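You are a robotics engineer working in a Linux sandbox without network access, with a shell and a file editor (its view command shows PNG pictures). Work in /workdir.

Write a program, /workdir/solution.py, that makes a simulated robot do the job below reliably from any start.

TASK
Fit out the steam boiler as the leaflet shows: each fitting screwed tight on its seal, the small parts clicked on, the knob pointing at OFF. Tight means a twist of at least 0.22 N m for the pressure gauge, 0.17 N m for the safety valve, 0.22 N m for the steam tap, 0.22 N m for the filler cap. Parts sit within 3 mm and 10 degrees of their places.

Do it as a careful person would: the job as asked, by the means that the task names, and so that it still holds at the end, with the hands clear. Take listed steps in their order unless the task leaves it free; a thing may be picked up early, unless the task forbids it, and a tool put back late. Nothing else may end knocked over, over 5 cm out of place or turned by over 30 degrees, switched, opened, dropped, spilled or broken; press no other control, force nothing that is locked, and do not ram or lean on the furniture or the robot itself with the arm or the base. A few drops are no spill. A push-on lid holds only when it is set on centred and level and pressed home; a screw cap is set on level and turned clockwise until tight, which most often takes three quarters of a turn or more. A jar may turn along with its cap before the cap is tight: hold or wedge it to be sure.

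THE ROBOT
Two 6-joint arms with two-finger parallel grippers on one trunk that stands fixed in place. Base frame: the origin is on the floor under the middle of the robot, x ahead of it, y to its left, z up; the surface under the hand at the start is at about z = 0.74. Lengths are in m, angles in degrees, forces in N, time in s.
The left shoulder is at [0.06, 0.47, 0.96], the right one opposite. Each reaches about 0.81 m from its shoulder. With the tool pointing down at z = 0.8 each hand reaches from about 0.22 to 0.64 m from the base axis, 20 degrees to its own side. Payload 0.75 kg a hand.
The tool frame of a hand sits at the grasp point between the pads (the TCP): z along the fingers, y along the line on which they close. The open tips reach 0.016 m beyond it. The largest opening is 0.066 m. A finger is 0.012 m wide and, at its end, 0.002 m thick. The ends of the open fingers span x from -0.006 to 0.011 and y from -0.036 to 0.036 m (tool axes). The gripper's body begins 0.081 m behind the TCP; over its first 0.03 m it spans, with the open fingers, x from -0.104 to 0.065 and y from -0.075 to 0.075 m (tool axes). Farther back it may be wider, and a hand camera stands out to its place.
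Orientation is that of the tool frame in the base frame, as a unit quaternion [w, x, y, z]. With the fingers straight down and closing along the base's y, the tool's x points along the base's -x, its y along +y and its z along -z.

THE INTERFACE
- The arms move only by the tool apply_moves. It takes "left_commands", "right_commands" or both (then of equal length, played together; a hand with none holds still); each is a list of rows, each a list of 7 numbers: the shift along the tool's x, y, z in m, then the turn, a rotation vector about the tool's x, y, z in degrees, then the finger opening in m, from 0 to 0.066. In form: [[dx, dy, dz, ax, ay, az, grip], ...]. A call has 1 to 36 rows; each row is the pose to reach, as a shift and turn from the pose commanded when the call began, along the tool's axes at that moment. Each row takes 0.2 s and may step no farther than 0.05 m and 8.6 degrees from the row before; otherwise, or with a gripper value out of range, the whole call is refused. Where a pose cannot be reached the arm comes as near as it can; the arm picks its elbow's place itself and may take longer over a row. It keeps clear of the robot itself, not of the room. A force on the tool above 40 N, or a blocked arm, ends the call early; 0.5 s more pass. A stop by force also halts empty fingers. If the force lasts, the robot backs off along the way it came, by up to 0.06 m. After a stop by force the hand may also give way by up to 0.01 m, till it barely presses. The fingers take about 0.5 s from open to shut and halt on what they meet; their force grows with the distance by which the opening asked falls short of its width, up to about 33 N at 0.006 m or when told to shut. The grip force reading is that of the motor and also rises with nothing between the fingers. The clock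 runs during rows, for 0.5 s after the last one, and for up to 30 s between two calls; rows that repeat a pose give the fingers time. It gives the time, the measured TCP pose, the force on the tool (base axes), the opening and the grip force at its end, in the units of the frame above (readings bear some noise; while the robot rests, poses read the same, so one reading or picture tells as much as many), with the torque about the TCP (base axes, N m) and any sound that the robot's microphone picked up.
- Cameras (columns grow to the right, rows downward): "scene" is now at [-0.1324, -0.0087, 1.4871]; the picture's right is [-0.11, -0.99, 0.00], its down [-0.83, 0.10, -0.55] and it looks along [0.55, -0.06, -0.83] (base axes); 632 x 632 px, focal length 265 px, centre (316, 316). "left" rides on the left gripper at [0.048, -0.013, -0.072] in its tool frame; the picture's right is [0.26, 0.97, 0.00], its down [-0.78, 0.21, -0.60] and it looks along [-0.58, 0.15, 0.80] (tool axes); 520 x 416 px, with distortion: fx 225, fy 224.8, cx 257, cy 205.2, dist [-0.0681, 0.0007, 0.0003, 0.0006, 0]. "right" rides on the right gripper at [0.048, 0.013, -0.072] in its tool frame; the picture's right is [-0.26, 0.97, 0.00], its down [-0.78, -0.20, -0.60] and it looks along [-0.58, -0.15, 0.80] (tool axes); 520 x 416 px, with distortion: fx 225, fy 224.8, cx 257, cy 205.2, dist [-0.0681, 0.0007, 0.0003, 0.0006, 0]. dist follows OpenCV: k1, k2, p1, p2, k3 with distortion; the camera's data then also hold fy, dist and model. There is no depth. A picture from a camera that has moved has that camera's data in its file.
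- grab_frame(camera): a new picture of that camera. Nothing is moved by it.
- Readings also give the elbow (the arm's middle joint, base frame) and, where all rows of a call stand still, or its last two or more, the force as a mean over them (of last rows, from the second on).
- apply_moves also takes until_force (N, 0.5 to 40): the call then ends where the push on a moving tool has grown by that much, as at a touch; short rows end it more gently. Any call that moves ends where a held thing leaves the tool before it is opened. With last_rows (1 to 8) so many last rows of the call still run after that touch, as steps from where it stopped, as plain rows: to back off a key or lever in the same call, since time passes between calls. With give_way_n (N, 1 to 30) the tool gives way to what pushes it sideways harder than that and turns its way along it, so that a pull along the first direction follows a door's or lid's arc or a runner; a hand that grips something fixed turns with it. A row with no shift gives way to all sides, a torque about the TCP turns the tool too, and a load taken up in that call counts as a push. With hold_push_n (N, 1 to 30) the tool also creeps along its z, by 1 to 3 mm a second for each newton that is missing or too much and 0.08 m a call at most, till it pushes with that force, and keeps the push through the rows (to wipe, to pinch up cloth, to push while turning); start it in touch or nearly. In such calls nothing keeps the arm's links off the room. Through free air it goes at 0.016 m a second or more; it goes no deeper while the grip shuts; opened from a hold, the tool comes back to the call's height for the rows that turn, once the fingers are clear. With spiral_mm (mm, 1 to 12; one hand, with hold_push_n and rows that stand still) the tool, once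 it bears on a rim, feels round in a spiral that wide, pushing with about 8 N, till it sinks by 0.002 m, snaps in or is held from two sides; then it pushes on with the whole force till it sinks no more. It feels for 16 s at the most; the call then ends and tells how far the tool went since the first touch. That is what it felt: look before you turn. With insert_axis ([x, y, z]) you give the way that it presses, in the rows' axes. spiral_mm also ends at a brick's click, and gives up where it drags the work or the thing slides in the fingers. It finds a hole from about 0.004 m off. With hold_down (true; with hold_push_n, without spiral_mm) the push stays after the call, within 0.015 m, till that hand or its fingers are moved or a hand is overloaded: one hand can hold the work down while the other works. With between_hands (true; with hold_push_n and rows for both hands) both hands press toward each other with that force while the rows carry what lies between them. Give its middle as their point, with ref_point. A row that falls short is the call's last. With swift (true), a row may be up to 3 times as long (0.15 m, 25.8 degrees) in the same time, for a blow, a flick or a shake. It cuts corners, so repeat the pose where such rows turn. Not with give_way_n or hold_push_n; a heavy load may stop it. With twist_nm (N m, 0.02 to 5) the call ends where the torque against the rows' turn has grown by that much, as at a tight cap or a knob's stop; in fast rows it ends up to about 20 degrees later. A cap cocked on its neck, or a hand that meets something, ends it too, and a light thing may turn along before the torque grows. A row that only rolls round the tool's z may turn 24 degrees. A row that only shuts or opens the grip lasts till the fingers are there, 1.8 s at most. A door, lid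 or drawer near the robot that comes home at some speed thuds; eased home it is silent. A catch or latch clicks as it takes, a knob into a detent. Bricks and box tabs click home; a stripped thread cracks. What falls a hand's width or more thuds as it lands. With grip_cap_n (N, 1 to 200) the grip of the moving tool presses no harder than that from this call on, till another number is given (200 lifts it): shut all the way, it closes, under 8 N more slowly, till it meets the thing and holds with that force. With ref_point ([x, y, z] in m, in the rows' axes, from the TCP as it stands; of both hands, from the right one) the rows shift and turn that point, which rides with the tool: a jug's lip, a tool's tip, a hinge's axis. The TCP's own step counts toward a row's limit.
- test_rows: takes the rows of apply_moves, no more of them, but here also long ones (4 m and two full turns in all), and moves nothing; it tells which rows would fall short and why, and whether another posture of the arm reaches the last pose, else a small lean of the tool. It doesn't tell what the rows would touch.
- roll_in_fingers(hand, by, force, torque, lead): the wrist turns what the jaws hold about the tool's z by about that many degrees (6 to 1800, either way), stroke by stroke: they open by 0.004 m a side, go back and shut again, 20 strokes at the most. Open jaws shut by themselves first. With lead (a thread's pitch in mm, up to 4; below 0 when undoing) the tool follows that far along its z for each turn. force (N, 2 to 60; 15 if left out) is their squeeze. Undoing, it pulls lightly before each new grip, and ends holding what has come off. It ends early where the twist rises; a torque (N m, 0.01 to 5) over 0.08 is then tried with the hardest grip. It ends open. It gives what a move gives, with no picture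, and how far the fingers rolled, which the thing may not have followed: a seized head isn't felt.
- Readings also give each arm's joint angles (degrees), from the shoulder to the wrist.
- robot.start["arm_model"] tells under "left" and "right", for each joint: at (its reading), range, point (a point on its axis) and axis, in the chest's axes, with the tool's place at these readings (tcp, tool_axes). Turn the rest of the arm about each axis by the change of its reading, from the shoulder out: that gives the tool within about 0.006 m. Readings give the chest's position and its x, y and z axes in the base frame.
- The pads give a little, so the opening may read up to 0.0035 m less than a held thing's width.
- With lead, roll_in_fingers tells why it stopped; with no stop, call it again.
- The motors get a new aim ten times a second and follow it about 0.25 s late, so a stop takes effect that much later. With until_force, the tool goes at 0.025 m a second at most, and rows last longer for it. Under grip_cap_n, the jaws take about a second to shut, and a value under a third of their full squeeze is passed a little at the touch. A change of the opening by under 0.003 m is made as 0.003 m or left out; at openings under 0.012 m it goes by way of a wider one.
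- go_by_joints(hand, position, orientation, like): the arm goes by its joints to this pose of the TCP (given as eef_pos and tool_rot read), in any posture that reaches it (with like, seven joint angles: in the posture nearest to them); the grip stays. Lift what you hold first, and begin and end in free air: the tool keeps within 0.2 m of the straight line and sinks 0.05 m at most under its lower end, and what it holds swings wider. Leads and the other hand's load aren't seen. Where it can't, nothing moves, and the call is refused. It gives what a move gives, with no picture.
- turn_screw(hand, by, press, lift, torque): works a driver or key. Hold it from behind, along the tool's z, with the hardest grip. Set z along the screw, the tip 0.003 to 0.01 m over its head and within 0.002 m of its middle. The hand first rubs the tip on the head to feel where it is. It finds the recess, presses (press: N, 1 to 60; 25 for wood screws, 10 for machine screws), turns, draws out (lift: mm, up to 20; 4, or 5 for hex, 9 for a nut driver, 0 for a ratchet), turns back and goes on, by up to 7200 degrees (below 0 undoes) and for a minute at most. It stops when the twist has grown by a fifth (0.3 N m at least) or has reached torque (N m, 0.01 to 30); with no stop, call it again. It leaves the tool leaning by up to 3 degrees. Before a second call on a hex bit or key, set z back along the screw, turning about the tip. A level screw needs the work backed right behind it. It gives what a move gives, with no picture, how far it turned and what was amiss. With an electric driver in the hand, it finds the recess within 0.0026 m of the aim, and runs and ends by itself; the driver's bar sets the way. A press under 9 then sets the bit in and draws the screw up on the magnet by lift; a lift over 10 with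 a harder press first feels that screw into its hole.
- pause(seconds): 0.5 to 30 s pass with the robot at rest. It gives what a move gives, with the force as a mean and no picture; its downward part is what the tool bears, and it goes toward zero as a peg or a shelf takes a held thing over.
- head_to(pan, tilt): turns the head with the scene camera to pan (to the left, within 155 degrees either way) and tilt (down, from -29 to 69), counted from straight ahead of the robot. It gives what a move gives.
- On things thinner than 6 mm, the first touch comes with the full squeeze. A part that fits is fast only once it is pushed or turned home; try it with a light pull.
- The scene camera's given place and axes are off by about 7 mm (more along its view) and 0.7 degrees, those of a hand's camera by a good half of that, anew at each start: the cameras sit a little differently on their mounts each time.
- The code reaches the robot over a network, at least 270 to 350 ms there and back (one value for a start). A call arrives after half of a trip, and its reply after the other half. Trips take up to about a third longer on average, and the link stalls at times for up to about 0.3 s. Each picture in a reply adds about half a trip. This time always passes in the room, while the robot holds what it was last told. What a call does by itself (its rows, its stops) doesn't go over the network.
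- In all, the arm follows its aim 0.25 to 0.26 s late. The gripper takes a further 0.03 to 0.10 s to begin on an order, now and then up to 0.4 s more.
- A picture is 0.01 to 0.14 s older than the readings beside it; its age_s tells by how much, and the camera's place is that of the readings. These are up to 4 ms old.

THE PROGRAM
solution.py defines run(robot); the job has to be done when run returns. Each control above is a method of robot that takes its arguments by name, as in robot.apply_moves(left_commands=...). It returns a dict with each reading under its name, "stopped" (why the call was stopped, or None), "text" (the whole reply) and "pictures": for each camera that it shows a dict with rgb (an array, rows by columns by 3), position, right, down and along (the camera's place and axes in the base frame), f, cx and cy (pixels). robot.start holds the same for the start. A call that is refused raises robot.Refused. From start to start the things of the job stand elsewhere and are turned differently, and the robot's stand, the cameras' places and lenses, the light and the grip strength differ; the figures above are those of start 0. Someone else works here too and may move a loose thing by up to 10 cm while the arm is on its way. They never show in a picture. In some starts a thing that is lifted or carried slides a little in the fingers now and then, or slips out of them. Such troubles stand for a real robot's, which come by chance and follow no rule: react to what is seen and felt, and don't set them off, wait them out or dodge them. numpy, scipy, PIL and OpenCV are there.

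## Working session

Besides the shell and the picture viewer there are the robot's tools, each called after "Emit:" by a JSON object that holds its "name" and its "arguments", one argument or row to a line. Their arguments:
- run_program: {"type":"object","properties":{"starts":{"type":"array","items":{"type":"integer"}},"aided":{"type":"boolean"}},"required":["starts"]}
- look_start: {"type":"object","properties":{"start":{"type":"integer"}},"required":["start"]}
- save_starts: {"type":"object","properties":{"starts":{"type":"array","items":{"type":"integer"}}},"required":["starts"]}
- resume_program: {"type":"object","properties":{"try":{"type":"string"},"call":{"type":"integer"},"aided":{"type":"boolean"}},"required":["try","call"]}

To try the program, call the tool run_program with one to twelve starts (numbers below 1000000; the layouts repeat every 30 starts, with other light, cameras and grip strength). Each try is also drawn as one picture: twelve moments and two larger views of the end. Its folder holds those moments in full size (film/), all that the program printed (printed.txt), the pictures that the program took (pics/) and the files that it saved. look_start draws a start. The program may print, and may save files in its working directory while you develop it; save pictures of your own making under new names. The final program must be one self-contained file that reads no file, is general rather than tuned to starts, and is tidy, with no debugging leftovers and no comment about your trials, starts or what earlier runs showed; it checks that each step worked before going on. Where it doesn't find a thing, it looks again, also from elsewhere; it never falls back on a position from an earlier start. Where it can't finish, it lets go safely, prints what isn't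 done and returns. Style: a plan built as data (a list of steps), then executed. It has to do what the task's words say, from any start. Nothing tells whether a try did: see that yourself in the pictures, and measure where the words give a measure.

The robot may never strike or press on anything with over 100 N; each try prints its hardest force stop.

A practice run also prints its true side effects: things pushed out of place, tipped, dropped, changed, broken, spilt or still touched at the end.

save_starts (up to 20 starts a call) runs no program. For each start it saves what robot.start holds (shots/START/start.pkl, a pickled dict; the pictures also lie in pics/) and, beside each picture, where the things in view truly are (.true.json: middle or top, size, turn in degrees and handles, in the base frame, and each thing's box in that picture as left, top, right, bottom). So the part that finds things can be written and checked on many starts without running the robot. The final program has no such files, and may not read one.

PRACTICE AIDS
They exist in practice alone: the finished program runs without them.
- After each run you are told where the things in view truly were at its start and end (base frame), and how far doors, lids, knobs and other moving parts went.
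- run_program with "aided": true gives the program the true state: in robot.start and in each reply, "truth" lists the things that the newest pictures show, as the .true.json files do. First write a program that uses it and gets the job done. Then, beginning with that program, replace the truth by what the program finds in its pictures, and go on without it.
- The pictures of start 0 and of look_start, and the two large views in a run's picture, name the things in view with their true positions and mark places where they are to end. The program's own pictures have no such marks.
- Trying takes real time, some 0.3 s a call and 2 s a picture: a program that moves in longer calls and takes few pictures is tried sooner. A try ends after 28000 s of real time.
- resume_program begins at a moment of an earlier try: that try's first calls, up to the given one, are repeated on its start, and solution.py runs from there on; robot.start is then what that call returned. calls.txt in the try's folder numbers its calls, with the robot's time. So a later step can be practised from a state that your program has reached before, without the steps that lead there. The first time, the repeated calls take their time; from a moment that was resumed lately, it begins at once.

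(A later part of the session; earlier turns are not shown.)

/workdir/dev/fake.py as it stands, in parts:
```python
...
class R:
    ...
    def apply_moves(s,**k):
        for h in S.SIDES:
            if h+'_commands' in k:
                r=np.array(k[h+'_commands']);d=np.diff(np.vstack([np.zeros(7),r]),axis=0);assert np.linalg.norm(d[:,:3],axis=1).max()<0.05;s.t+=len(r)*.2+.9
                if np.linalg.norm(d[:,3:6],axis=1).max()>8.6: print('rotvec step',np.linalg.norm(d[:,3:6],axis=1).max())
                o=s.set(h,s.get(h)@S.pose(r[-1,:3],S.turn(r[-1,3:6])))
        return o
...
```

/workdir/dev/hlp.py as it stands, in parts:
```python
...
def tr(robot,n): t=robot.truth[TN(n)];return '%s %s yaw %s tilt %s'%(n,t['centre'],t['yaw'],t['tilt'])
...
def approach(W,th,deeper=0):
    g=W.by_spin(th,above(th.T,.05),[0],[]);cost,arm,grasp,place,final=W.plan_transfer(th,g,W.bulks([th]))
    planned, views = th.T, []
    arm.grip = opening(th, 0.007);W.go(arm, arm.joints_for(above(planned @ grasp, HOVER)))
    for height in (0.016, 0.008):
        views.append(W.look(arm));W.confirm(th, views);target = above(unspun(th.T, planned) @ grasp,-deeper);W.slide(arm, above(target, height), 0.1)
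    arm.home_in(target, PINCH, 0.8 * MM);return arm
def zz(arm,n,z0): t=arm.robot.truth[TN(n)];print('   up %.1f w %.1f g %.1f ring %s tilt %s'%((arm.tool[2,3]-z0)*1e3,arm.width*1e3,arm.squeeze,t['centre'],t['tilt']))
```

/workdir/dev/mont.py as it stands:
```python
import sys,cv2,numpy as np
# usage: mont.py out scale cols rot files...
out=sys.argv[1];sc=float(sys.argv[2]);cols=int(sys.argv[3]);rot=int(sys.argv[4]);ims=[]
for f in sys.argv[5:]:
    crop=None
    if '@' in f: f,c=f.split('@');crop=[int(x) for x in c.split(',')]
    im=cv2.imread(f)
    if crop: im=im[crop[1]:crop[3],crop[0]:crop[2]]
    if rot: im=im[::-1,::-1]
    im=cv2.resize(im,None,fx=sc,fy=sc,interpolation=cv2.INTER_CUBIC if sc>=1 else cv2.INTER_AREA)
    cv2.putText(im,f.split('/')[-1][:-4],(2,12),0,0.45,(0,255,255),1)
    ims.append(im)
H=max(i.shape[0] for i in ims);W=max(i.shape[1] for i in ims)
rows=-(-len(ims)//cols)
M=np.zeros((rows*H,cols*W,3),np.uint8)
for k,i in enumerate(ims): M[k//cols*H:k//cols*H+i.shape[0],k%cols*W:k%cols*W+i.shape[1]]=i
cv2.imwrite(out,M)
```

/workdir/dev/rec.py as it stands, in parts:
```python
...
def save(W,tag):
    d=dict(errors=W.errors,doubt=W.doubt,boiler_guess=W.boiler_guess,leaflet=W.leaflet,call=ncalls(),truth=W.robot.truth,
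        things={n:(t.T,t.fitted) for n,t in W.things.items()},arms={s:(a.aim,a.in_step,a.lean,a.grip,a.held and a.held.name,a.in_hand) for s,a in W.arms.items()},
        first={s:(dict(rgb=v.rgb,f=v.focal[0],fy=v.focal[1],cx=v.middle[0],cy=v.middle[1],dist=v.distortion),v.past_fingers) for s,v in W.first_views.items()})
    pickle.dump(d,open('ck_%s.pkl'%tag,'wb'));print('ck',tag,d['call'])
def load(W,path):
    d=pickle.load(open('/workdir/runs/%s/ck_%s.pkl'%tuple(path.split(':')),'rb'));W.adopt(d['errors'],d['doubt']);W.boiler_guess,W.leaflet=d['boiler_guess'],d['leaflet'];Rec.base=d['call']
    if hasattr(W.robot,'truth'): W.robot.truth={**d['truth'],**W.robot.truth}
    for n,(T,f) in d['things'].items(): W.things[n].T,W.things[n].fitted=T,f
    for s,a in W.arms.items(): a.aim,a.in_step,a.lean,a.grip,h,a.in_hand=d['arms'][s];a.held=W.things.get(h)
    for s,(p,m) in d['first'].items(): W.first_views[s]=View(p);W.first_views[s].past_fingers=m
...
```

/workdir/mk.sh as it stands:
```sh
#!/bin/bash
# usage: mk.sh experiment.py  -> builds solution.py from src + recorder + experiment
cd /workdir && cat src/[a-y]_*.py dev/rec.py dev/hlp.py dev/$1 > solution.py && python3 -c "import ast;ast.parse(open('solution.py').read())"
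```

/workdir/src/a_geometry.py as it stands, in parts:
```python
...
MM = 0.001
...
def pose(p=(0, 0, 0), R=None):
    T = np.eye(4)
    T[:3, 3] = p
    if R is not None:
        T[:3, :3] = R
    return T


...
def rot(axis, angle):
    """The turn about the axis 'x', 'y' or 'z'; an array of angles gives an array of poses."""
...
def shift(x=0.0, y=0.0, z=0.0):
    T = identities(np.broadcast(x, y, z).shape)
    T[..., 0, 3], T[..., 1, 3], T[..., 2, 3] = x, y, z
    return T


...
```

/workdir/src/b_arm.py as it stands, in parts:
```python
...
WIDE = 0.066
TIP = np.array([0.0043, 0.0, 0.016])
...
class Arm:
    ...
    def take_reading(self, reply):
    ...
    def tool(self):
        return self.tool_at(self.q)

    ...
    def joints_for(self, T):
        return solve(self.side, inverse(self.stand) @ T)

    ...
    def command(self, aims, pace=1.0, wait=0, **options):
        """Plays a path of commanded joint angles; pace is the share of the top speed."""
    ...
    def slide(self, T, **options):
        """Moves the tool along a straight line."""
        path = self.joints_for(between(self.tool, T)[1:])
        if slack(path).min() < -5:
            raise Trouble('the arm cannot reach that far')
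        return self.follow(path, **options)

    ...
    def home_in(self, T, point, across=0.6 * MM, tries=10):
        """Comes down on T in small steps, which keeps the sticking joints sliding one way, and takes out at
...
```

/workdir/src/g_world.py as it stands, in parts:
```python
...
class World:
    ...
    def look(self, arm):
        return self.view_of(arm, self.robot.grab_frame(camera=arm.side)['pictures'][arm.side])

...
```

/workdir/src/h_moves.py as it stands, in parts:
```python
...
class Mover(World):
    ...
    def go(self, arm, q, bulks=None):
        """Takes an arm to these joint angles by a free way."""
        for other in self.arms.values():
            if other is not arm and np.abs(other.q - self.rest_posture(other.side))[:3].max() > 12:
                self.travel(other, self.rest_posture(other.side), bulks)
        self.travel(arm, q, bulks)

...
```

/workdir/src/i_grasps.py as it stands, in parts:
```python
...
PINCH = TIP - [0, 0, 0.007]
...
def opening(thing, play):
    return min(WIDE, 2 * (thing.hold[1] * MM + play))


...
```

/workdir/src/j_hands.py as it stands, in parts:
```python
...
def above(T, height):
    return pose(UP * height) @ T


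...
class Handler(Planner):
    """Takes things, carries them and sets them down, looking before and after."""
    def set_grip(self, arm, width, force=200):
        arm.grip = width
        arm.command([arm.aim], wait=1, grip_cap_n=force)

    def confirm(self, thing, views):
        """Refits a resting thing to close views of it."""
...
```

```bash
cd /workdir && cat > dev/e13.py <<'E'
def main(robot):
    global VERBOSE
    VERBOSE=False
    W=Handler(robot);load(W,'013_start0:survey')
    for n,w,dy in (('black seal',44,.14),('green seal',23.5,.12)):
        th=W.things[n];arm=approach(W,th,0);save(W,n[:5]);W.set_grip(arm,w*MM,2);T=arm.tool;z0=T[2,3];zz(arm,n,z0)
        ok=arm.slide(above(T,.04),pace=.12);zz(arm,n,z0);W.look(arm)
        if not ok: arm.grip=WIDE;arm.slide(above(T,.05));continue
        ok=arm.slide(above(T,.15),pace=.9) and arm.slide(pose([-.1,0,.15])@T,pace=.9) and arm.slide(above(T,.05),pace=.9);W.look(arm);zz(arm,n,z0)
        arm.slide(pose([-.15,dy,.05])@T);arm.slide(pose([-.15,dy,-.009])@T);zz(arm,n,z0);W.look(arm);W.set_grip(arm,opening(th,.003),2);zz(arm,n,z0);W.look(arm);arm.slide(pose([-.15,dy,.05])@T);print(tr(robot,n))
E
./mk.sh e13.py
```

```text
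(no output)
```

Emit:
{"name": "resume_program", "arguments": {
  "try": "013_start0",
  "call": 52,
  "aided": true
}}

```text
start 0: the program ran to its end; ended at 179 s after 27 calls; force stops 0; side effects: none; picture: runs/034_start0/film.png
truly, at the start (base frame, m): blue seal middle [0.454, 0.379, 0.764], turned -118.0 degrees; red seal middle [0.421, 0.317, 0.764], turned -118.0 degrees; green seal middle [0.52, 0.344, 0.764], turned -118.0 degrees; black seal middle [0.487, 0.282, 0.764], turned -118.0 degrees; strainer middle [0.291, 0.23, 0.759], turned 105.0 degrees; pressure gauge middle [0.568, -0.437, 0.762], turned 49.0 degrees; safety valve middle [0.642, -0.297, 0.753], turned 118.0 degrees; steam tap middle [0.306, -0.402, 0.751], turned 27.0 degrees; filler cap middle [0.57, -0.311, 0.773], turned 96.0 degrees; red handwheel middle [0.374, -0.261, 0.748], turned -95.0 degrees; green lamp lens middle [0.317, -0.006, 0.748], turned -40.0 degrees; heat knob middle [0.69, -0.181, 0.75], turned -176.0 degrees; blue outlet stopper middle [0.388, -0.465, 0.75], turned -123.0 degrees; stopper stand middle [0.305, -0.205, 0.75], turned -90.0 degrees; seal board middle [0.473, 0.329, 0.754], turned -118.0 degrees
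truly, at the end (base frame, m): blue seal middle [0.453, 0.379, 0.764], turned -118.0 degrees; red seal middle [0.42, 0.318, 0.764], turned -118.0 degrees; green seal middle [0.519, 0.344, 0.764], turned -130.0 degrees; black seal middle [0.486, 0.283, 0.764], turned -122.0 degrees; strainer middle [0.291, 0.23, 0.759], turned 105.0 degrees; pressure gauge middle [0.568, -0.437, 0.762], turned 49.0 degrees; safety valve middle [0.642, -0.297, 0.753], turned 118.0 degrees; steam tap middle [0.306, -0.402, 0.751], turned 27.0 degrees; filler cap middle [0.57, -0.311, 0.773], turned 96.0 degrees; red handwheel middle [0.374, -0.261, 0.748], turned -95.0 degrees; red lamp lens middle [0.598, 0.043, 0.748], turned 179.0 degrees; green lamp lens middle [0.317, -0.006, 0.748], turned -40.0 degrees; heat knob middle [0.69, -0.181, 0.75], turned -176.0 degrees; blue outlet stopper middle [0.388, -0.465, 0.75], turned -123.0 degrees; seal board middle [0.472, 0.33, 0.754], turned -118.0 degrees; stopper stand middle [0.305, -0.205, 0.75], turned -90.0 degrees
ck black 61
   up 0.0 w 50.4 g 4.1 ring [0.488, 0.282, 0.764] tilt 0
!! apply_moves 156.8 stopped in row 9 (left hand): the held thing left the tool; the commanded pose is now the measured one ['stopped in row 9 (left hand): the held thing left the tool; the commanded pose is now the measured one']
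   up 22.0 w 42.3 g 0.1 ring [0.486, 0.283, 0.764] tilt 0
ck green 75
   up 0.0 w 29.7 g 1.3 ring [0.52, 0.344, 0.764] tilt 0
!! apply_moves 176.9 stopped in row 10 (left hand): the held thing left the tool; the commanded pose is now the measured one ['stopped in row 10 (left hand): the held thing left the tool; the commanded pose is now the measured one']
   up 22.8 w 22.7 g 1.2 ring [0.52, 0.343, 0.778] tilt 13
```

```bash
cd /workdir && cat > dev/e13.py <<'E'
def main(robot):
    global VERBOSE
    VERBOSE=False
    W=Handler(robot);load(W,'013_start0:survey')
    for n,w,dy in (('black seal',45,.14),('green seal',24.3,.10)):
        th=W.things[n];arm=approach(W,th,0.002);save(W,n[:5]);W.set_grip(arm,w*MM,2);T=arm.tool;z0=T[2,3];zz(arm,n,z0)
        for h in (4,7,9,11,13):
            if arm.tool[2,3]-z0>h*MM: continue
            ok=arm.slide(above(T,h*MM),pace=.12,wait=3);zz(arm,n,z0)
            if not ok or arm.width<(w+1)*MM: break
        W.look(arm)
        if not ok: arm.command([arm.aim],wait=3);zz(arm,n,z0)
        ok=arm.slide(above(T,.04),pace=.12);zz(arm,n,z0);W.look(arm)
        if not ok: arm.grip=WIDE;arm.slide(above(T,.05));continue
        ok=arm.slide(above(T,.15),pace=.9) and arm.slide(pose([-.1,0,.15])@T,pace=.9) and arm.slide(above(T,.05),pace=.9);W.look(arm);zz(arm,n,z0)
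        arm.slide(pose([-.15,dy,.05])@T);arm.slide(pose([-.15,dy,-.009])@T);zz(arm,n,z0);W.look(arm);W.set_grip(arm,opening(th,.003),2);zz(arm,n,z0);W.look(arm);arm.slide(pose([-.15,dy,.05])@T);print(tr(robot,n))
E
./mk.sh e13.py
```

```text
(no output)
```

Emit:
{"name": "resume_program", "arguments": {
  "try": "013_start0",
  "call": 52,
  "aided": true
}}

```text
start 0: the program ran to its end; ended at 213 s after 51 calls; force stops 0; side effects: none; picture: runs/035_start0/film.png
truly, at the start (base frame, m): blue seal middle [0.454, 0.379, 0.764], turned -118.0 degrees; red seal middle [0.421, 0.317, 0.764], turned -118.0 degrees; green seal middle [0.52, 0.344, 0.764], turned -118.0 degrees; black seal middle [0.487, 0.282, 0.764], turned -118.0 degrees; strainer middle [0.291, 0.23, 0.759], turned 105.0 degrees; pressure gauge middle [0.568, -0.437, 0.762], turned 49.0 degrees; safety valve middle [0.642, -0.297, 0.753], turned 118.0 degrees; steam tap middle [0.306, -0.402, 0.751], turned 27.0 degrees; filler cap middle [0.57, -0.311, 0.773], turned 96.0 degrees; red handwheel middle [0.374, -0.261, 0.748], turned -95.0 degrees; green lamp lens middle [0.317, -0.006, 0.748], turned -40.0 degrees; heat knob middle [0.69, -0.181, 0.75], turned -176.0 degrees; blue outlet stopper middle [0.388, -0.465, 0.75], turned -123.0 degrees; stopper stand middle [0.305, -0.205, 0.75], turned -90.0 degrees; seal board middle [0.473, 0.329, 0.754], turned -118.0 degrees
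truly, at the end (base frame, m): blue seal middle [0.453, 0.379, 0.764], turned -118.0 degrees; red seal middle [0.421, 0.317, 0.764], turned -118.0 degrees; green seal middle [0.519, 0.344, 0.764], turned -125.0 degrees; black seal middle [0.49, 0.277, 0.765], turned -136.0 degrees; strainer middle [0.291, 0.23, 0.759], turned 105.0 degrees; pressure gauge middle [0.568, -0.437, 0.762], turned 49.0 degrees; safety valve middle [0.642, -0.297, 0.753], turned 118.0 degrees; steam tap middle [0.306, -0.402, 0.751], turned 27.0 degrees; filler cap middle [0.57, -0.311, 0.773], turned 96.0 degrees; red handwheel middle [0.374, -0.261, 0.748], turned -95.0 degrees; red lamp lens middle [0.598, 0.043, 0.748], turned 179.0 degrees; green lamp lens middle [0.317, -0.006, 0.748], turned -40.0 degrees; heat knob middle [0.69, -0.181, 0.75], turned -176.0 degrees; blue outlet stopper middle [0.388, -0.465, 0.75], turned -123.0 degrees; seal board middle [0.472, 0.33, 0.754], turned -118.0 degrees; stopper stand middle [0.305, -0.205, 0.75], turned -90.0 degrees
ck black 62
   up 0.0 w 50.0 g 3.3 ring [0.488, 0.283, 0.764] tilt 0
   up 2.0 w 50.0 g 3.8 ring [0.486, 0.284, 0.766] tilt 1
   up 5.7 w 50.0 g 5.0 ring [0.487, 0.284, 0.768] tilt 0
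   up 7.1 w 50.0 g 4.6 ring [0.487, 0.283, 0.768] tilt 1
!! apply_moves 163.6 stopped in row 4 (left hand): the held thing left the tool; the commanded pose is now the measured one ['stopped in row 4 (left hand): the held thing left the tool; the commanded pose is now the measured one']
   up 13.0 w 43.0 g 0.1 ring [0.491, 0.276, 0.765] tilt 25
   up 13.0 w 43.0 g 0.1 ring [0.491, 0.276, 0.765] tilt 24
   up 30.0 w 43.0 g 0.0 ring [0.491, 0.276, 0.765] tilt 24
   up 56.3 w 43.0 g 0.1 ring [0.491, 0.276, 0.765] tilt 24
   up -4.6 w 43.0 g 0.0 ring [0.491, 0.276, 0.765] tilt 24
   up -6.9 w 57.0 g 0.1 ring [0.491, 0.276, 0.765] tilt 24
black seal [0.491, 0.276, 0.765] yaw -137.0 tilt 24
ck green 93
   up 0.0 w 29.7 g 1.8 ring [0.52, 0.345, 0.764] tilt 0
   up 3.1 w 29.7 g 1.6 ring [0.519, 0.345, 0.767] tilt 0
   up 7.8 w 29.4 g 4.3 ring [0.521, 0.344, 0.765] tilt 0
   up 9.7 w 29.4 g 4.6 ring [0.521, 0.345, 0.767] tilt 0
   up 10.2 w 29.4 g 5.2 ring [0.519, 0.346, 0.767] tilt 0
   up 12.2 w 29.4 g 3.8 ring [0.519, 0.343, 0.768] tilt 0
!! apply_moves 211.6 stopped in row 5 (left hand): the held thing left the tool; the commanded pose is now the measured one ['stopped in row 5 (left hand): the held thing left the tool; the commanded pose is now the measured one']
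   up 31.5 w 25.2 g 0.0 ring [0.519, 0.344, 0.764] tilt 0
```

```bash
cd /workdir && cat > dev/e13.py <<'E'
def main(robot):
    global VERBOSE
    VERBOSE=False
    W=Handler(robot);load(W,'034_start0:black');arm=W.arms['left']
    for n,ws,dy in (('black seal',(20,26,32,37,41,45),.14),('green seal',(17,20.5,24),.10)):
        th=W.things[n]
        if n[0]=='g': arm=approach(W,th,0)
        W.set_grip(arm,0,8);T=arm.tool;z0=T[2,3];zz(arm,n,z0)
        ok=arm.slide(above(T,.06),pace=1,wait=2);zz(arm,n,z0);W.look(arm)
        for w in ws:
            if ok and w*MM>arm.width+.002: W.set_grip(arm,w*MM,8);zz(arm,n,z0);W.look(arm);ok=arm.in_step
        if not ok: arm.grip=WIDE;arm.slide(above(T,.06));continue
        ok=arm.slide(above(T,.15),pace=.9) and arm.slide(pose([-.1,0,.15])@T,pace=.9) and arm.slide(above(T,.05),pace=.9);W.look(arm);zz(arm,n,z0)
        arm.slide(pose([-.15,dy,.05])@T);arm.slide(pose([-.15,dy,-.009])@T);zz(arm,n,z0);W.look(arm);W.set_grip(arm,opening(th,.003),2);zz(arm,n,z0);W.look(arm);arm.slide(pose([-.15,dy,.05])@T);print(tr(robot,n))
E
./mk.sh e13.py
```

```text
(no output)
```

Emit:
{"name": "resume_program", "arguments": {
  "try": "034_start0",
  "call": 61,
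  "aided": true
}}

```text
start 0: the program ran to its end; ended at 180 s after 21 calls; force stops 0; side effects: none; picture: runs/036_start0/film.png
truly, at the start (base frame, m): blue seal middle [0.454, 0.379, 0.764], turned -118.0 degrees; red seal middle [0.421, 0.317, 0.764], turned -118.0 degrees; green seal middle [0.52, 0.344, 0.764], turned -118.0 degrees; black seal middle [0.487, 0.282, 0.764], turned -118.0 degrees; strainer middle [0.291, 0.23, 0.759], turned 105.0 degrees; pressure gauge middle [0.568, -0.437, 0.762], turned 49.0 degrees; safety valve middle [0.642, -0.297, 0.753], turned 118.0 degrees; steam tap middle [0.306, -0.402, 0.751], turned 27.0 degrees; filler cap middle [0.57, -0.311, 0.773], turned 96.0 degrees; red handwheel middle [0.374, -0.261, 0.748], turned -95.0 degrees; green lamp lens middle [0.317, -0.006, 0.748], turned -40.0 degrees; heat knob middle [0.69, -0.181, 0.75], turned -176.0 degrees; blue outlet stopper middle [0.388, -0.465, 0.75], turned -123.0 degrees; stopper stand middle [0.305, -0.205, 0.75], turned -90.0 degrees; seal board middle [0.473, 0.329, 0.754], turned -118.0 degrees
truly, at the end (base frame, m): blue seal middle [0.45, 0.38, 0.764], turned -118.0 degrees; red seal middle [0.418, 0.318, 0.764], turned -118.0 degrees; green seal middle [0.517, 0.337, 0.763], turned -167.0 degrees; black seal middle [0.491, 0.286, 0.764], turned -121.0 degrees; strainer middle [0.291, 0.23, 0.759], turned 105.0 degrees; pressure gauge middle [0.568, -0.437, 0.762], turned 49.0 degrees; safety valve middle [0.642, -0.297, 0.753], turned 118.0 degrees; steam tap middle [0.306, -0.402, 0.751], turned 27.0 degrees; filler cap middle [0.57, -0.311, 0.773], turned 96.0 degrees; red handwheel middle [0.374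, -0.261, 0.748], turned -95.0 degrees; red lamp lens middle [0.598, 0.043, 0.748], turned 179.0 degrees; green lamp lens middle [0.317, -0.006, 0.748], turned -40.0 degrees; heat knob middle [0.69, -0.181, 0.75], turned -176.0 degrees; blue outlet stopper middle [0.388, -0.465, 0.75], turned -123.0 degrees; seal board middle [0.469, 0.33, 0.754], turned -118.0 degrees; stopper stand middle [0.305, -0.205, 0.75], turned -90.0 degrees
   up 0.0 w 50.0 g 6.9 ring [0.488, 0.282, 0.764] tilt 0
!! apply_moves 155.5 stopped in row 4 (left hand): the held thing left the tool; the commanded pose is now the measured one ['stopped in row 4 (left hand): the held thing left the tool; the commanded pose is now the measured one']
   up 59.1 w 30.4 g 0.1 ring [0.494, 0.286, 0.764] tilt 29
   up 0.0 w 29.4 g 6.7 ring [0.519, 0.344, 0.764] tilt 1
!! apply_moves 178.5 stopped in row 4 (left hand): the held thing left the tool; the commanded pose is now the measured one ['stopped in row 4 (left hand): the held thing left the tool; the commanded pose is now the measured one']
   up 56.4 w 10.5 g 0.0 ring [0.517, 0.336, 0.763] tilt 60
```

```bash
cd /workdir && cat > dev/e13.py <<'E'
def main(robot):
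    global VERBOSE
    VERBOSE=False
    W=Handler(robot);load(W,'013_start0:survey');arm=W.arms['left']
    for a in W.arms.values(): a.in_step=False
    n='black seal';th=W.things[n];th.T=shift(.3655,.3788,.74)
    g=th.T@rot('z',150)@rot('y',180)@pose(-TIP);g=min([above(th.T,.001)@rot('z',a)@rot('y',180)@pose(-TIP) for a in (0,180)],key=lambda g:abs(arm.joints_for(g)[5]))
    arm.grip=.062;W.go(arm,arm.joints_for(above(g,.04)));T0=th.T;W.confirm(th,[W.look(arm)]);g=pose(th.T[:3,3]-T0[:3,3])@g
    W.slide(arm,above(g,.008),.1);arm.home_in(g,TIP,.001);z0=arm.tool[2,3];save(W,'table');print((arm.tool@pose(TIP))[:3,3])
    for w in (52,48.5,45,41): W.set_grip(arm,w*MM);zz(arm,n,z0);W.look(arm)
    T=arm.tool
    for h in (4,10,40): arm.slide(above(T,h*MM),pace=.12);zz(arm,n,z0)
    W.look(arm)
    for w in (35,28,20,14,20,28,35,41,45,48): W.set_grip(arm,w*MM);zz(arm,n,z0);W.look(arm)
E
./mk.sh e13.py
```

```text
(no output)
```

Emit:
{"name": "resume_program", "arguments": {
  "try": "033_start0",
  "call": 85,
  "aided": true
}}

```text
start 0: the program ran to its end; ended at 233 s after 41 calls; force stops 0; side effects: none; picture: runs/037_start0/film.png
truly, at the start (base frame, m): blue seal middle [0.454, 0.379, 0.764], turned -118.0 degrees; red seal middle [0.421, 0.317, 0.764], turned -118.0 degrees; green seal middle [0.52, 0.344, 0.764], turned -118.0 degrees; black seal middle [0.487, 0.282, 0.764], turned -118.0 degrees; strainer middle [0.291, 0.23, 0.759], turned 105.0 degrees; pressure gauge middle [0.568, -0.437, 0.762], turned 49.0 degrees; safety valve middle [0.642, -0.297, 0.753], turned 118.0 degrees; steam tap middle [0.306, -0.402, 0.751], turned 27.0 degrees; filler cap middle [0.57, -0.311, 0.773], turned 96.0 degrees; red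 handwheel middle [0.374, -0.261, 0.748], turned -95.0 degrees; green lamp lens middle [0.317, -0.006, 0.748], turned -40.0 degrees; heat knob middle [0.69, -0.181, 0.75], turned -176.0 degrees; blue outlet stopper middle [0.388, -0.465, 0.75], turned -123.0 degrees; stopper stand middle [0.305, -0.205, 0.75], turned -90.0 degrees; seal board middle [0.473, 0.329, 0.754], turned -118.0 degrees
truly, at the end (base frame, m): blue seal middle [0.45, 0.367, 0.764], turned -116.0 degrees; red seal middle [0.418, 0.304, 0.764], turned -125.0 degrees; green seal middle [0.516, 0.334, 0.764], turned -119.0 degrees; black seal middle [0.366, 0.378, 0.742], turned -130.0 degrees; strainer middle [0.291, 0.23, 0.759], turned 105.0 degrees; pressure gauge middle [0.568, -0.437, 0.762], turned 49.0 degrees; safety valve middle [0.642, -0.297, 0.753], turned 118.0 degrees; steam tap middle [0.306, -0.402, 0.751], turned 27.0 degrees; filler cap middle [0.57, -0.311, 0.773], turned 96.0 degrees; red handwheel middle [0.374, -0.261, 0.748], turned -95.0 degrees; green lamp lens middle [0.317, -0.006, 0.748], turned -40.0 degrees; heat knob middle [0.69, -0.181, 0.75], turned -176.0 degrees; blue outlet stopper middle [0.388, -0.465, 0.75], turned -123.0 degrees; seal board middle [0.469, 0.317, 0.754], turned -117.0 degrees; stopper stand middle [0.305, -0.205, 0.75], turned -90.0 degrees; fitting board middle [0.5, -0.305, 0.75], turned -90.0 degrees
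ck table 61
[0.36 0.38 0.74]
   up 0.1 w 52.2 g 0.0 ring [0.367, 0.381, 0.742] tilt 0
   up -0.1 w 46.2 g 0.8 ring [0.367, 0.381, 0.742] tilt 0
   up -0.0 w 46.2 g 0.2 ring [0.367, 0.381, 0.742] tilt 0
   up -0.0 w 39.9 g 0.7 ring [0.367, 0.381, 0.742] tilt 0
   up 2.1 w 39.9 g 1.6 ring [0.364, 0.381, 0.744] tilt 0
   up 11.3 w 39.9 g 0.8 ring [0.369, 0.38, 0.753] tilt 1
   up 38.8 w 39.9 g 0.5 ring [0.366, 0.381, 0.781] tilt 0
   up 40.4 w 34.7 g 0.1 ring [0.366, 0.378, 0.742] tilt 0
   up 40.3 w 27.6 g 0.0 ring [0.366, 0.378, 0.742] tilt 0
   up 40.4 w 19.9 g 0.0 ring [0.366, 0.378, 0.742] tilt 0
   up 41.0 w 13.6 g 0.0 ring [0.366, 0.378, 0.742] tilt 0
   up 41.0 w 19.9 g 0.1 ring [0.366, 0.378, 0.742] tilt 0
   up 40.8 w 27.6 g 0.0 ring [0.366, 0.378, 0.742] tilt 0
   up 40.8 w 34.7 g 0.0 ring [0.366, 0.378, 0.742] tilt 0
   up 40.8 w 40.9 g 0.1 ring [0.366, 0.378, 0.742] tilt 0
   up 40.9 w 44.8 g 0.0 ring [0.366, 0.378, 0.742] tilt 0
   up 40.9 w 47.9 g 0.1 ring [0.366, 0.378, 0.742] tilt 0
```

```bash
cd /workdir && cat > dev/e13.py <<'E'
def main(robot):
    global VERBOSE
    VERBOSE=False
    W=Handler(robot);load(W,'034_start0:black');arm=W.arms['left']
    for n,w,w2,dy in (('black seal',50,44,.14),('green seal',29.3,23.5,.10)):
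        th=W.things[n]
        if n[0]=='g': arm=approach(W,th,0.005)
        else: arm.home_in(above(arm.tool,-.005),PINCH)
        W.set_grip(arm,w*MM,1);T=arm.tool;z0=T[2,3];print(z0);zz(arm,n,z0);W.look(arm)
        for h in (4,9,14,20,40):
            ok=arm.slide(above(T,h*MM),pace=.06,wait=1);zz(arm,n,z0)
        W.look(arm)
        ok=arm.slide(above(T,.15),pace=.3) and arm.slide(pose([-.1,0,.15])@T,pace=.3) and arm.slide(above(T,.05),pace=.3);W.look(arm);zz(arm,n,z0)
        W.set_grip(arm,w2*MM,1);zz(arm,n,z0);W.look(arm)
        ok=arm.slide(above(T,.15),pace=.9) and arm.slide(pose([-.1,0,.15])@T,pace=.9) and arm.slide(above(T,.05),pace=.9);W.look(arm);zz(arm,n,z0)
        arm.slide(pose([-.15,dy,.05])@T);arm.slide(pose([-.15,dy,-.005])@T);zz(arm,n,z0);W.look(arm);W.set_grip(arm,opening(th,.003),2);zz(arm,n,z0);W.look(arm);arm.slide(pose([-.15,dy,.05])@T);print(tr(robot,n))
E
./mk.sh e13.py
```

```text
(no output)
```

Emit:
{"name": "resume_program", "arguments": {
  "try": "034_start0",
  "call": 61,
  "aided": true
}}

```text
start 0: the program ran to its end; ended at 243 s after 58 calls; force stops 0; side effects: none; picture: runs/038_start0/film.png
truly, at the start (base frame, m): blue seal middle [0.454, 0.379, 0.764], turned -118.0 degrees; red seal middle [0.421, 0.317, 0.764], turned -118.0 degrees; green seal middle [0.52, 0.344, 0.764], turned -118.0 degrees; black seal middle [0.487, 0.282, 0.764], turned -118.0 degrees; strainer middle [0.291, 0.23, 0.759], turned 105.0 degrees; pressure gauge middle [0.568, -0.437, 0.762], turned 49.0 degrees; safety valve middle [0.642, -0.297, 0.753], turned 118.0 degrees; steam tap middle [0.306, -0.402, 0.751], turned 27.0 degrees; filler cap middle [0.57, -0.311, 0.773], turned 96.0 degrees;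 red handwheel middle [0.374, -0.261, 0.748], turned -95.0 degrees; green lamp lens middle [0.317, -0.006, 0.748], turned -40.0 degrees; heat knob middle [0.69, -0.181, 0.75], turned -176.0 degrees; blue outlet stopper middle [0.388, -0.465, 0.75], turned -123.0 degrees; stopper stand middle [0.305, -0.205, 0.75], turned -90.0 degrees; seal board middle [0.473, 0.329, 0.754], turned -118.0 degrees
truly, at the end (base frame, m): blue seal middle [0.453, 0.379, 0.764], turned -118.0 degrees; red seal middle [0.421, 0.317, 0.764], turned -118.0 degrees; green seal middle [0.521, 0.345, 0.764], turned -126.0 degrees; black seal middle [0.487, 0.282, 0.764], turned -120.0 degrees; strainer middle [0.291, 0.23, 0.759], turned 105.0 degrees; pressure gauge middle [0.568, -0.437, 0.762], turned 49.0 degrees; safety valve middle [0.642, -0.297, 0.753], turned 118.0 degrees; steam tap middle [0.306, -0.402, 0.751], turned 27.0 degrees; filler cap middle [0.57, -0.311, 0.773], turned 96.0 degrees; red handwheel middle [0.374, -0.261, 0.748], turned -95.0 degrees; green lamp lens middle [0.317, -0.006, 0.748], turned -40.0 degrees; heat knob middle [0.69, -0.181, 0.75], turned -176.0 degrees; blue outlet stopper middle [0.388, -0.465, 0.75], turned -123.0 degrees; seal board middle [0.473, 0.329, 0.754], turned -118.0 degrees; stopper stand middle [0.305, -0.205, 0.75], turned -90.0 degrees; fitting board middle [0.5, -0.305, 0.75], turned -90.0 degrees
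0.7654259936832695
   up 0.0 w 48.6 g 2.6 ring [0.487, 0.282, 0.764] tilt 0
   up 0.4 w 48.6 g 1.9 ring [0.485, 0.283, 0.764] tilt 1
   up 9.4 w 50.0 g 6.5 ring [0.487, 0.282, 0.764] tilt 0
   up 14.0 w 49.3 g 3.9 ring [0.488, 0.282, 0.768] tilt 2
   up 20.8 w 51.1 g 0.1 ring [0.487, 0.282, 0.764] tilt 0
   up 41.0 w 50.8 g 0.1 ring [0.487, 0.282, 0.764] tilt 0
   up 50.2 w 47.9 g 0.1 ring [0.487, 0.282, 0.764] tilt 0
   up 50.5 w 43.7 g 0.0 ring [0.487, 0.282, 0.764] tilt 0
   up 50.9 w 43.7 g 0.0 ring [0.487, 0.282, 0.764] tilt 0
   up -4.5 w 43.7 g 0.1 ring [0.487, 0.282, 0.764] tilt 0
   up -6.2 w 57.7 g 0.0 ring [0.487, 0.282, 0.764] tilt 0
black seal [0.487, 0.282, 0.764] yaw -120.0 tilt 0
0.7662844491733442
   up 0.0 w 29.7 g 0.1 ring [0.52, 0.344, 0.764] tilt 0
   up 0.3 w 29.7 g 0.1 ring [0.52, 0.346, 0.764] tilt 0
   up 9.4 w 29.7 g 0.0 ring [0.52, 0.345, 0.764] tilt 0
   up 13.7 w 29.7 g 0.0 ring [0.521, 0.345, 0.764] tilt 0
   up 19.0 w 29.7 g 0.0 ring [0.521, 0.345, 0.764] tilt 0
   up 42.9 w 29.7 g 0.1 ring [0.521, 0.345, 0.764] tilt 0
   up 50.9 w 29.7 g 0.1 ring [0.521, 0.345, 0.764] tilt 0
   up 50.4 w 22.7 g 0.1 ring [0.521, 0.345, 0.764] tilt 0
   up 52.5 w 22.7 g 0.1 ring [0.521, 0.345, 0.764] tilt 0
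   up -2.2 w 22.7 g 0.0 ring [0.521, 0.345, 0.764] tilt 0
   up -3.8 w 36.0 g 0.0 ring [0.521, 0.345, 0.764] tilt 0
green seal [0.521, 0.345, 0.764] yaw -126.0 tilt 0
```

```bash
cd /workdir && cat > dev/e13.py <<'E'
def main(robot):
    global VERBOSE
    VERBOSE=False
    W=Handler(robot);load(W,'034_start0:black');arm=W.arms['left']
    for n,w,dy in (('black seal',45.3,.14),('green seal',24.3,.10)):
        th=W.things[n]
        if n[0]=='g': arm=approach(W,th,0)
        W.set_grip(arm,w*MM);T=arm.tool;z0=T[2,3];zz(arm,n,z0)
        for h in (3,5,7,9,11):
            if arm.tool[2,3]-z0>(h-1)*MM: continue
            ok=arm.slide(above(T,h*MM),pace=.12,wait=2);zz(arm,n,z0)
            if not ok or arm.width<(w+1.5)*MM: break
        W.look(arm)
        arm.command([arm.aim],wait=3);zz(arm,n,z0)
        ok=arm.slide(above(T,.04),pace=.12);zz(arm,n,z0);W.look(arm)
        if not ok or robot.truth[n]['centre'][2]<.78: arm.grip=WIDE;arm.slide(above(T,.05));continue
        ok=arm.slide(above(T,.15),pace=.9) and arm.slide(pose([-.1,0,.15])@T,pace=.9) and arm.slide(above(T,.05),pace=.9);W.look(arm);zz(arm,n,z0)
        arm.slide(pose([-.15,dy,.05])@T);arm.slide(pose([-.15,dy,-.009])@T);zz(arm,n,z0);W.look(arm);W.set_grip(arm,opening(th,.003),2);zz(arm,n,z0);W.look(arm);arm.slide(pose([-.15,dy,.05])@T);print(tr(robot,n))
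E
./mk.sh e13.py
```

```text
(no output)
```

Emit:
{"name": "resume_program", "arguments": {
  "try": "034_start0",
  "call": 61,
  "aided": true
}}

```text
start 0: the program ran to its end; ended at 195 s after 32 calls; force stops 0; side effects: none; picture: runs/039_start0/film.png
truly, at the start (base frame, m): blue seal middle [0.454, 0.379, 0.764], turned -118.0 degrees; red seal middle [0.421, 0.317, 0.764], turned -118.0 degrees; green seal middle [0.52, 0.344, 0.764], turned -118.0 degrees; black seal middle [0.487, 0.282, 0.764], turned -118.0 degrees; strainer middle [0.291, 0.23, 0.759], turned 105.0 degrees; pressure gauge middle [0.568, -0.437, 0.762], turned 49.0 degrees; safety valve middle [0.642, -0.297, 0.753], turned 118.0 degrees; steam tap middle [0.306, -0.402, 0.751], turned 27.0 degrees; filler cap middle [0.57, -0.311, 0.773], turned 96.0 degrees; red handwheel middle [0.374, -0.261, 0.748], turned -95.0 degrees; green lamp lens middle [0.317, -0.006, 0.748], turned -40.0 degrees; heat knob middle [0.69, -0.181, 0.75], turned -176.0 degrees; blue outlet stopper middle [0.388, -0.465, 0.75], turned -123.0 degrees; stopper stand middle [0.305, -0.205, 0.75], turned -90.0 degrees; seal board middle [0.473, 0.329, 0.754], turned -118.0 degrees
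truly, at the end (base frame, m): blue seal middle [0.453, 0.378, 0.764], turned -115.0 degrees; red seal middle [0.421, 0.317, 0.764], turned -117.0 degrees; green seal middle [0.535, 0.35, 0.762], turned -150.0 degrees; black seal middle [0.481, 0.281, 0.765], turned -121.0 degrees; strainer middle [0.291, 0.23, 0.759], turned 105.0 degrees; pressure gauge middle [0.568, -0.437, 0.762], turned 49.0 degrees; safety valve middle [0.642, -0.297, 0.753], turned 118.0 degrees; steam tap middle [0.306, -0.402, 0.751], turned 27.0 degrees; filler cap middle [0.57, -0.311, 0.773], turned 96.0 degrees; red handwheel middle [0.374, -0.261, 0.748], turned -95.0 degrees; red lamp lens middle [0.598, 0.043, 0.748], turned 179.0 degrees; green lamp lens middle [0.317, -0.006, 0.748], turned -40.0 degrees; heat knob middle [0.69, -0.181, 0.75], turned -176.0 degrees; blue outlet stopper middle [0.388, -0.465, 0.75], turned -123.0 degrees; seal board middle [0.473, 0.329, 0.754], turned -118.0 degrees; leaflet middle [0.787, 0.07, 0.873], turned -85.0 degrees
   up 0.0 w 49.7 g 19.9 ring [0.488, 0.282, 0.764] tilt 0
   up 0.4 w 49.7 g 19.5 ring [0.486, 0.283, 0.764] tilt 0
   up 4.4 w 49.7 g 20.0 ring [0.487, 0.282, 0.768] tilt 0
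!! apply_moves 158.5 stopped in row 3 (left hand): the held thing left the tool; the commanded pose is now the measured one ['stopped in row 3 (left hand): the held thing left the tool; the commanded pose is now the measured one']
   up 7.9 w 45.8 g 1.3 ring [0.489, 0.282, 0.769] tilt 4
   up 7.9 w 49.0 g 17.5 ring [0.489, 0.281, 0.769] tilt 4
!! apply_moves 163.0 stopped in row 6 (left hand): the held thing left the tool; the commanded pose is now the measured one ['stopped in row 6 (left hand): the held thing left the tool; the commanded pose is now the measured one']
   up 17.0 w 44.8 g 0.1 ring [0.484, 0.283, 0.766] tilt 13
   up 0.0 w 25.2 g 4.4 ring [0.541, 0.34, 0.769] tilt 93
   up 0.4 w 24.8 g 4.1 ring [0.538, 0.341, 0.769] tilt 96
   up 0.4 w 24.8 g 4.1 ring [0.538, 0.341, 0.769] tilt 95
   up 44.4 w 23.8 g 0.0 ring [0.535, 0.35, 0.762] tilt 50
```

```bash
cd /workdir/dev && ls ../runs/039_start0/pics/*left.png | tr '\n' ' ' ; python3 mont.py /tmp/m.png 1.1 3 1 $(ls ../runs/039_start0/pics/*left.png | tail -6 | sed 's/$/@50,40,470,380/'); TH="green seal" BASE=61 python3 show.py 039_start0 76 90 | cut -c1-250 | grep -v "^[0-9]* grab"
```

```text
../runs/039_start0/pics/089_left.png ../runs/039_start0/pics/092_left.png ../runs/039_start0/pics/097_left.png ../runs/039_start0/pics/099_left.png ../runs/039_start0/pics/115_left.png ../runs/039_start0/pics/118_left.png 76 apply l t173.6 rows 4 last [-5.5 -2.4 13.6  0.7 -0.1 -0.6 44.1] {} p [520.8 342.5 780.9] w 43.7 g 0.2 F [ 4. -0.  5.] M [0.1  0.44 0.  ]  |green  [0.53, 0.342, 0.763] yaw -119.0 tilt 58
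77 apply l t174.7 rows 1 last [-0.4  0.3  3.5  0.2 -0.1 -0.  44.1] {} p [518.4 342.5 775.3] w 43.7 g 0.0 F [-8.  3.  4.] M [-0.12 -0.1   0.04]  |green  [0.53, 0.342, 0.763] yaw -119.0 tilt 58
78 apply l t175.7 rows 1 last [ 0.8  1.   3.  -0.2 -0.  -0.  44.1] {} p [517.2 342.1 769.7] w 43.7 g 0.0 F [-12.   4.   5.] M [ 0.13  0.4  -0.03]  |green  [0.53, 0.342, 0.763] yaw -119.0 tilt 58
79 apply l t176.8 rows 1 last [ 1.6  1.3  0.1 -0.2  0.2  0.1 44.1] {} p [519.5 341.1 770.4] w 43.7 g 0.0 F [-16.   5.   4.] M [ 0.03 -0.14  0.01]  |green  [0.53, 0.342, 0.763] yaw -119.0 tilt 58
80 apply l t177.8 rows 1 last [ 0.7  0.1  0.  -0.1  0.1  0.1 44.1] {} p [521.4 341.  770.4] w 43.7 g 0.0 F [-2.  1.  3.] M [0.02 0.44 0.09]  |green  [0.53, 0.342, 0.763] yaw -119.0 tilt 58
81 apply l t178.9 rows 1 last [-0.2 -0.5 -0.  -0.  -0.1  0.  44.1] {} p [521.5 341.  770.4] w 43.7 g 0.1 F [-1.  1.  5.] M [0.07 0.47 0.14]  |green  [0.53, 0.342, 0.763] yaw -119.0 tilt 58
82 apply l t180.0 rows 1 last [-0.3 -0.6 -0.  -0.  -0.1  0.  44.1] {} p [521.9 340.9 770.4] w 43.7 g 0.2 F [ 3. -1.  4.] M [0.03 0.46 0.09]  |green  [0.53, 0.342, 0.763] yaw -119.0 tilt 58
83 apply l t181.1 rows 1 last [-0.4 -0.7 -0.   0.  -0.1  0.  44.1] {} p [521.9 339.8 770.2] w 43.7 g 0.2 F [ 1. -1.  3.] M [ 0.06 -0.02  0.  ]  |green  [0.53, 0.342, 0.763] yaw -119.0 tilt 58
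84 apply l t182.2 rows 1 last [-0.1 -1.3 -0.1  0.1 -0.   0.  44.1] {} p [521.1 339.8 770.1] w 43.7 g 0.0 F [ 6. -2.  2.] M [-0.05  0.1   0.08]  |green  [0.53, 0.342, 0.763] yaw -119.0 tilt 58
85 apply l t183.3 rows 1 last [ 0.3 -1.1 -0.1  0.1  0.  -0.1 44.1] {} p [521.4 340.7 769.9] w 43.7 g 0.0 F [ 3. -2.  1.] M [-0.12 -0.22  0.11]  |green  [0.53, 0.342, 0.763] yaw -119.0 tilt 58
86 apply l t184.3 rows 1 last [-0.1 -0.7 -0.   0.1  0.  -0.1 44.1] {} p [520.3 341.8 769.2] w 43.7 g 0.1 F [ 7. -2.  1.] M [-0.06  0.03  0.09]  |green  [0.53, 0.342, 0.763] yaw -119.0 tilt 58
87 apply l t185.8 rows 2 last [ 0.   0.   0.  -0.  -0.  -0.  24.3] {'grip_cap_n': 200} p [520.2 342.1 769.1] w 25.2 g 4.4 F [ 2. -0.  1.] M [-0.15 -0.32  0.05]  |green  [0.541, 0.34, 0.769] yaw -152.0 tilt 93
88 apply l t187.9 rows 6 last [  2.7   3.5 -17.7  -0.9   0.9   0.1  24.3] {} p [516.8 343.6 769.4] w 24.8 g 4.1 F [14. -4. -9.] M [ 0.07  0.13 -0.1 ]  |green  [0.538, 0.341, 0.769] yaw -150.0 tilt 96
90 apply l t190.1 rows 4 last [-0.  -0.   0.  -0.   0.   0.  24.3] {} p [516.9 343.6 769.4] w 24.8 g 4.1 F [15. -3. -9.] M [ 0.07  0.17 -0.11]  |green  [0.538, 0.341, 0.769] yaw -151.0 tilt 95
```

View /tmp/m.png

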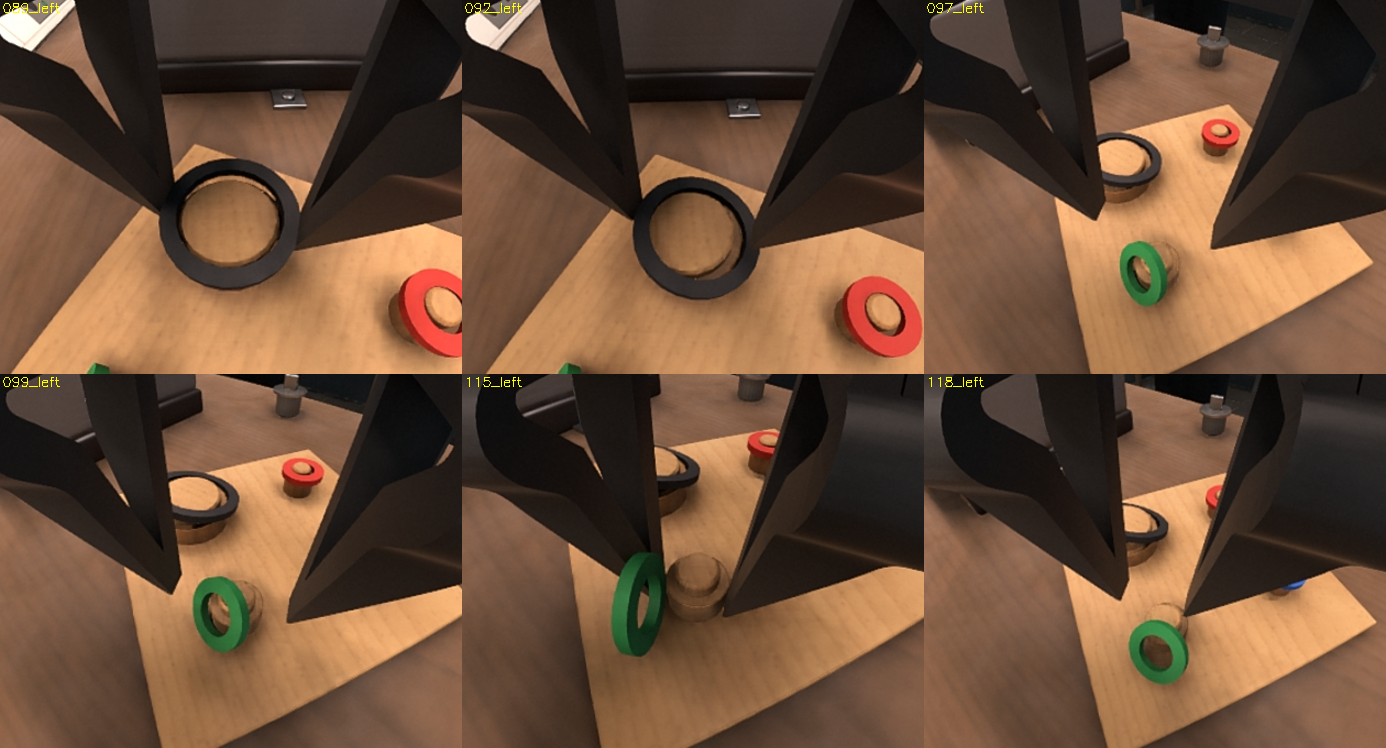

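```bash
cd /workdir/dev && TH="green seal,seal board" BASE=61 python3 show.py 039_start0 62 73 | sed 's/rows.*} p/p/; s/F \[.*\]  |green/|green/' | cut -c1-220 | grep -v "^[0-9]* grab"; grep -l "black seal" ../runs/0{1,2,3}*/printed.txt
```

```text
62 apply l t152.9 p [486.9 278.8 772.7] w 49.7 g 19.9 |green  [0.52, 0.344, 0.764] yaw -118.0 tilt 0 |seal b [0.473, 0.329, 0.754] yaw -118.0 tilt 0
63 apply l t155.0 p [484.7 279.3 773.1] w 49.7 g 19.5 |green  [0.52, 0.344, 0.764] yaw -118.0 tilt 0 |seal b [0.473, 0.329, 0.754] yaw -118.0 tilt 0
64 apply l t156.7 p [485.7 279.2 777.1] w 49.7 g 20.0 |green  [0.52, 0.344, 0.764] yaw -118.0 tilt 0 |seal b [0.472, 0.329, 0.754] yaw -118.0 tilt 0
65 apply l t158.5 p [487.5 278.9 780.6] w 45.8 g 1.3 F [-8.  2. -0.] M [-0.1  -0.42  0.  ] stopped in row 3 (left hand): the held thing left the tool; the commanded pose is now the measured one |green  [0.531, 0.342, 0.7
67 apply l t160.7 p [487.5 278.4 780.6] w 49.0 g 17.5 |green  [0.531, 0.342, 0.763] yaw -119.0 tilt 58 |seal b [0.474, 0.329, 0.754] yaw -118.0 tilt 0
68 apply l t163.0 p [485.2 279.3 789.7] w 44.8 g 0.1 F [ 9. -4.  0.] M [ 0.16  0.42 -0.05] stopped in row 6 (left hand): the held thing left the tool; the commanded pose is now the measured one |green  [0.53, 0.342, 0.76
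70 apply l t164.6 p [482.2 280.7 810.7] w 65.8 g 0.0 |green  [0.53, 0.342, 0.763] yaw -119.0 tilt 58 |seal b [0.473, 0.329, 0.754] yaw -118.0 tilt 0
71 go_by l t165.8 p [482.2 280.6 811.1] w 65.8 g 0.0 |green  [0.53, 0.342, 0.763] yaw -119.0 tilt 58 |seal b [0.473, 0.329, 0.754] yaw -118.0 tilt 0
72 apply l t168.3 p [515.6 340.8 814.4] w 43.7 g 0.1 |green  [0.53, 0.342, 0.763] yaw -119.0 tilt 58 |seal b [0.473, 0.329, 0.754] yaw -118.0 tilt 0
../runs/012_start0/printed.txt
../runs/012_start1/printed.txt
../runs/012_start10/printed.txt
../runs/012_start2/printed.txt
../runs/012_start3/printed.txt
../runs/012_start6/printed.txt
../runs/012_start8/printed.txt
../runs/012_start9/printed.txt
../runs/013_start0/printed.txt
../runs/017_start0/printed.txt
../runs/018_start0/printed.txt
../runs/028_start0/printed.txt
../runs/032_start0/printed.txt
../runs/033_start0/printed.txt
../runs/035_start0/printed.txt
../runs/038_start0/printed.txt
```

```bash
cd /workdir && cat > dev/e13.py <<'E'
def main(robot):
    W=Handler(robot);load(W,'013_start0:survey');arm=W.arms['left'];n='black seal';z0=.8179
    for w,cap in ((33,2),(38,2),(42,2),(46,2),(41,4),(46,4),(41,8),(46,8),(41,200),(46,200),(35,200),(0,8),(0,20),(20,20),(30,20),(38,20),(45,20)):
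        arm.take_reading(robot.apply_moves(left_commands=[[0,0,0,0,0,0,w*MM]]*3,grip_cap_n=cap));print(w,cap,'t%.1f'%robot.time,end='');zz(arm,n,z0)
        if robot.truth[n]['centre'][2]<.79: break
        if w in (46,0): W.look(arm)
E
./mk.sh e13.py
```

```text
(no output)
```

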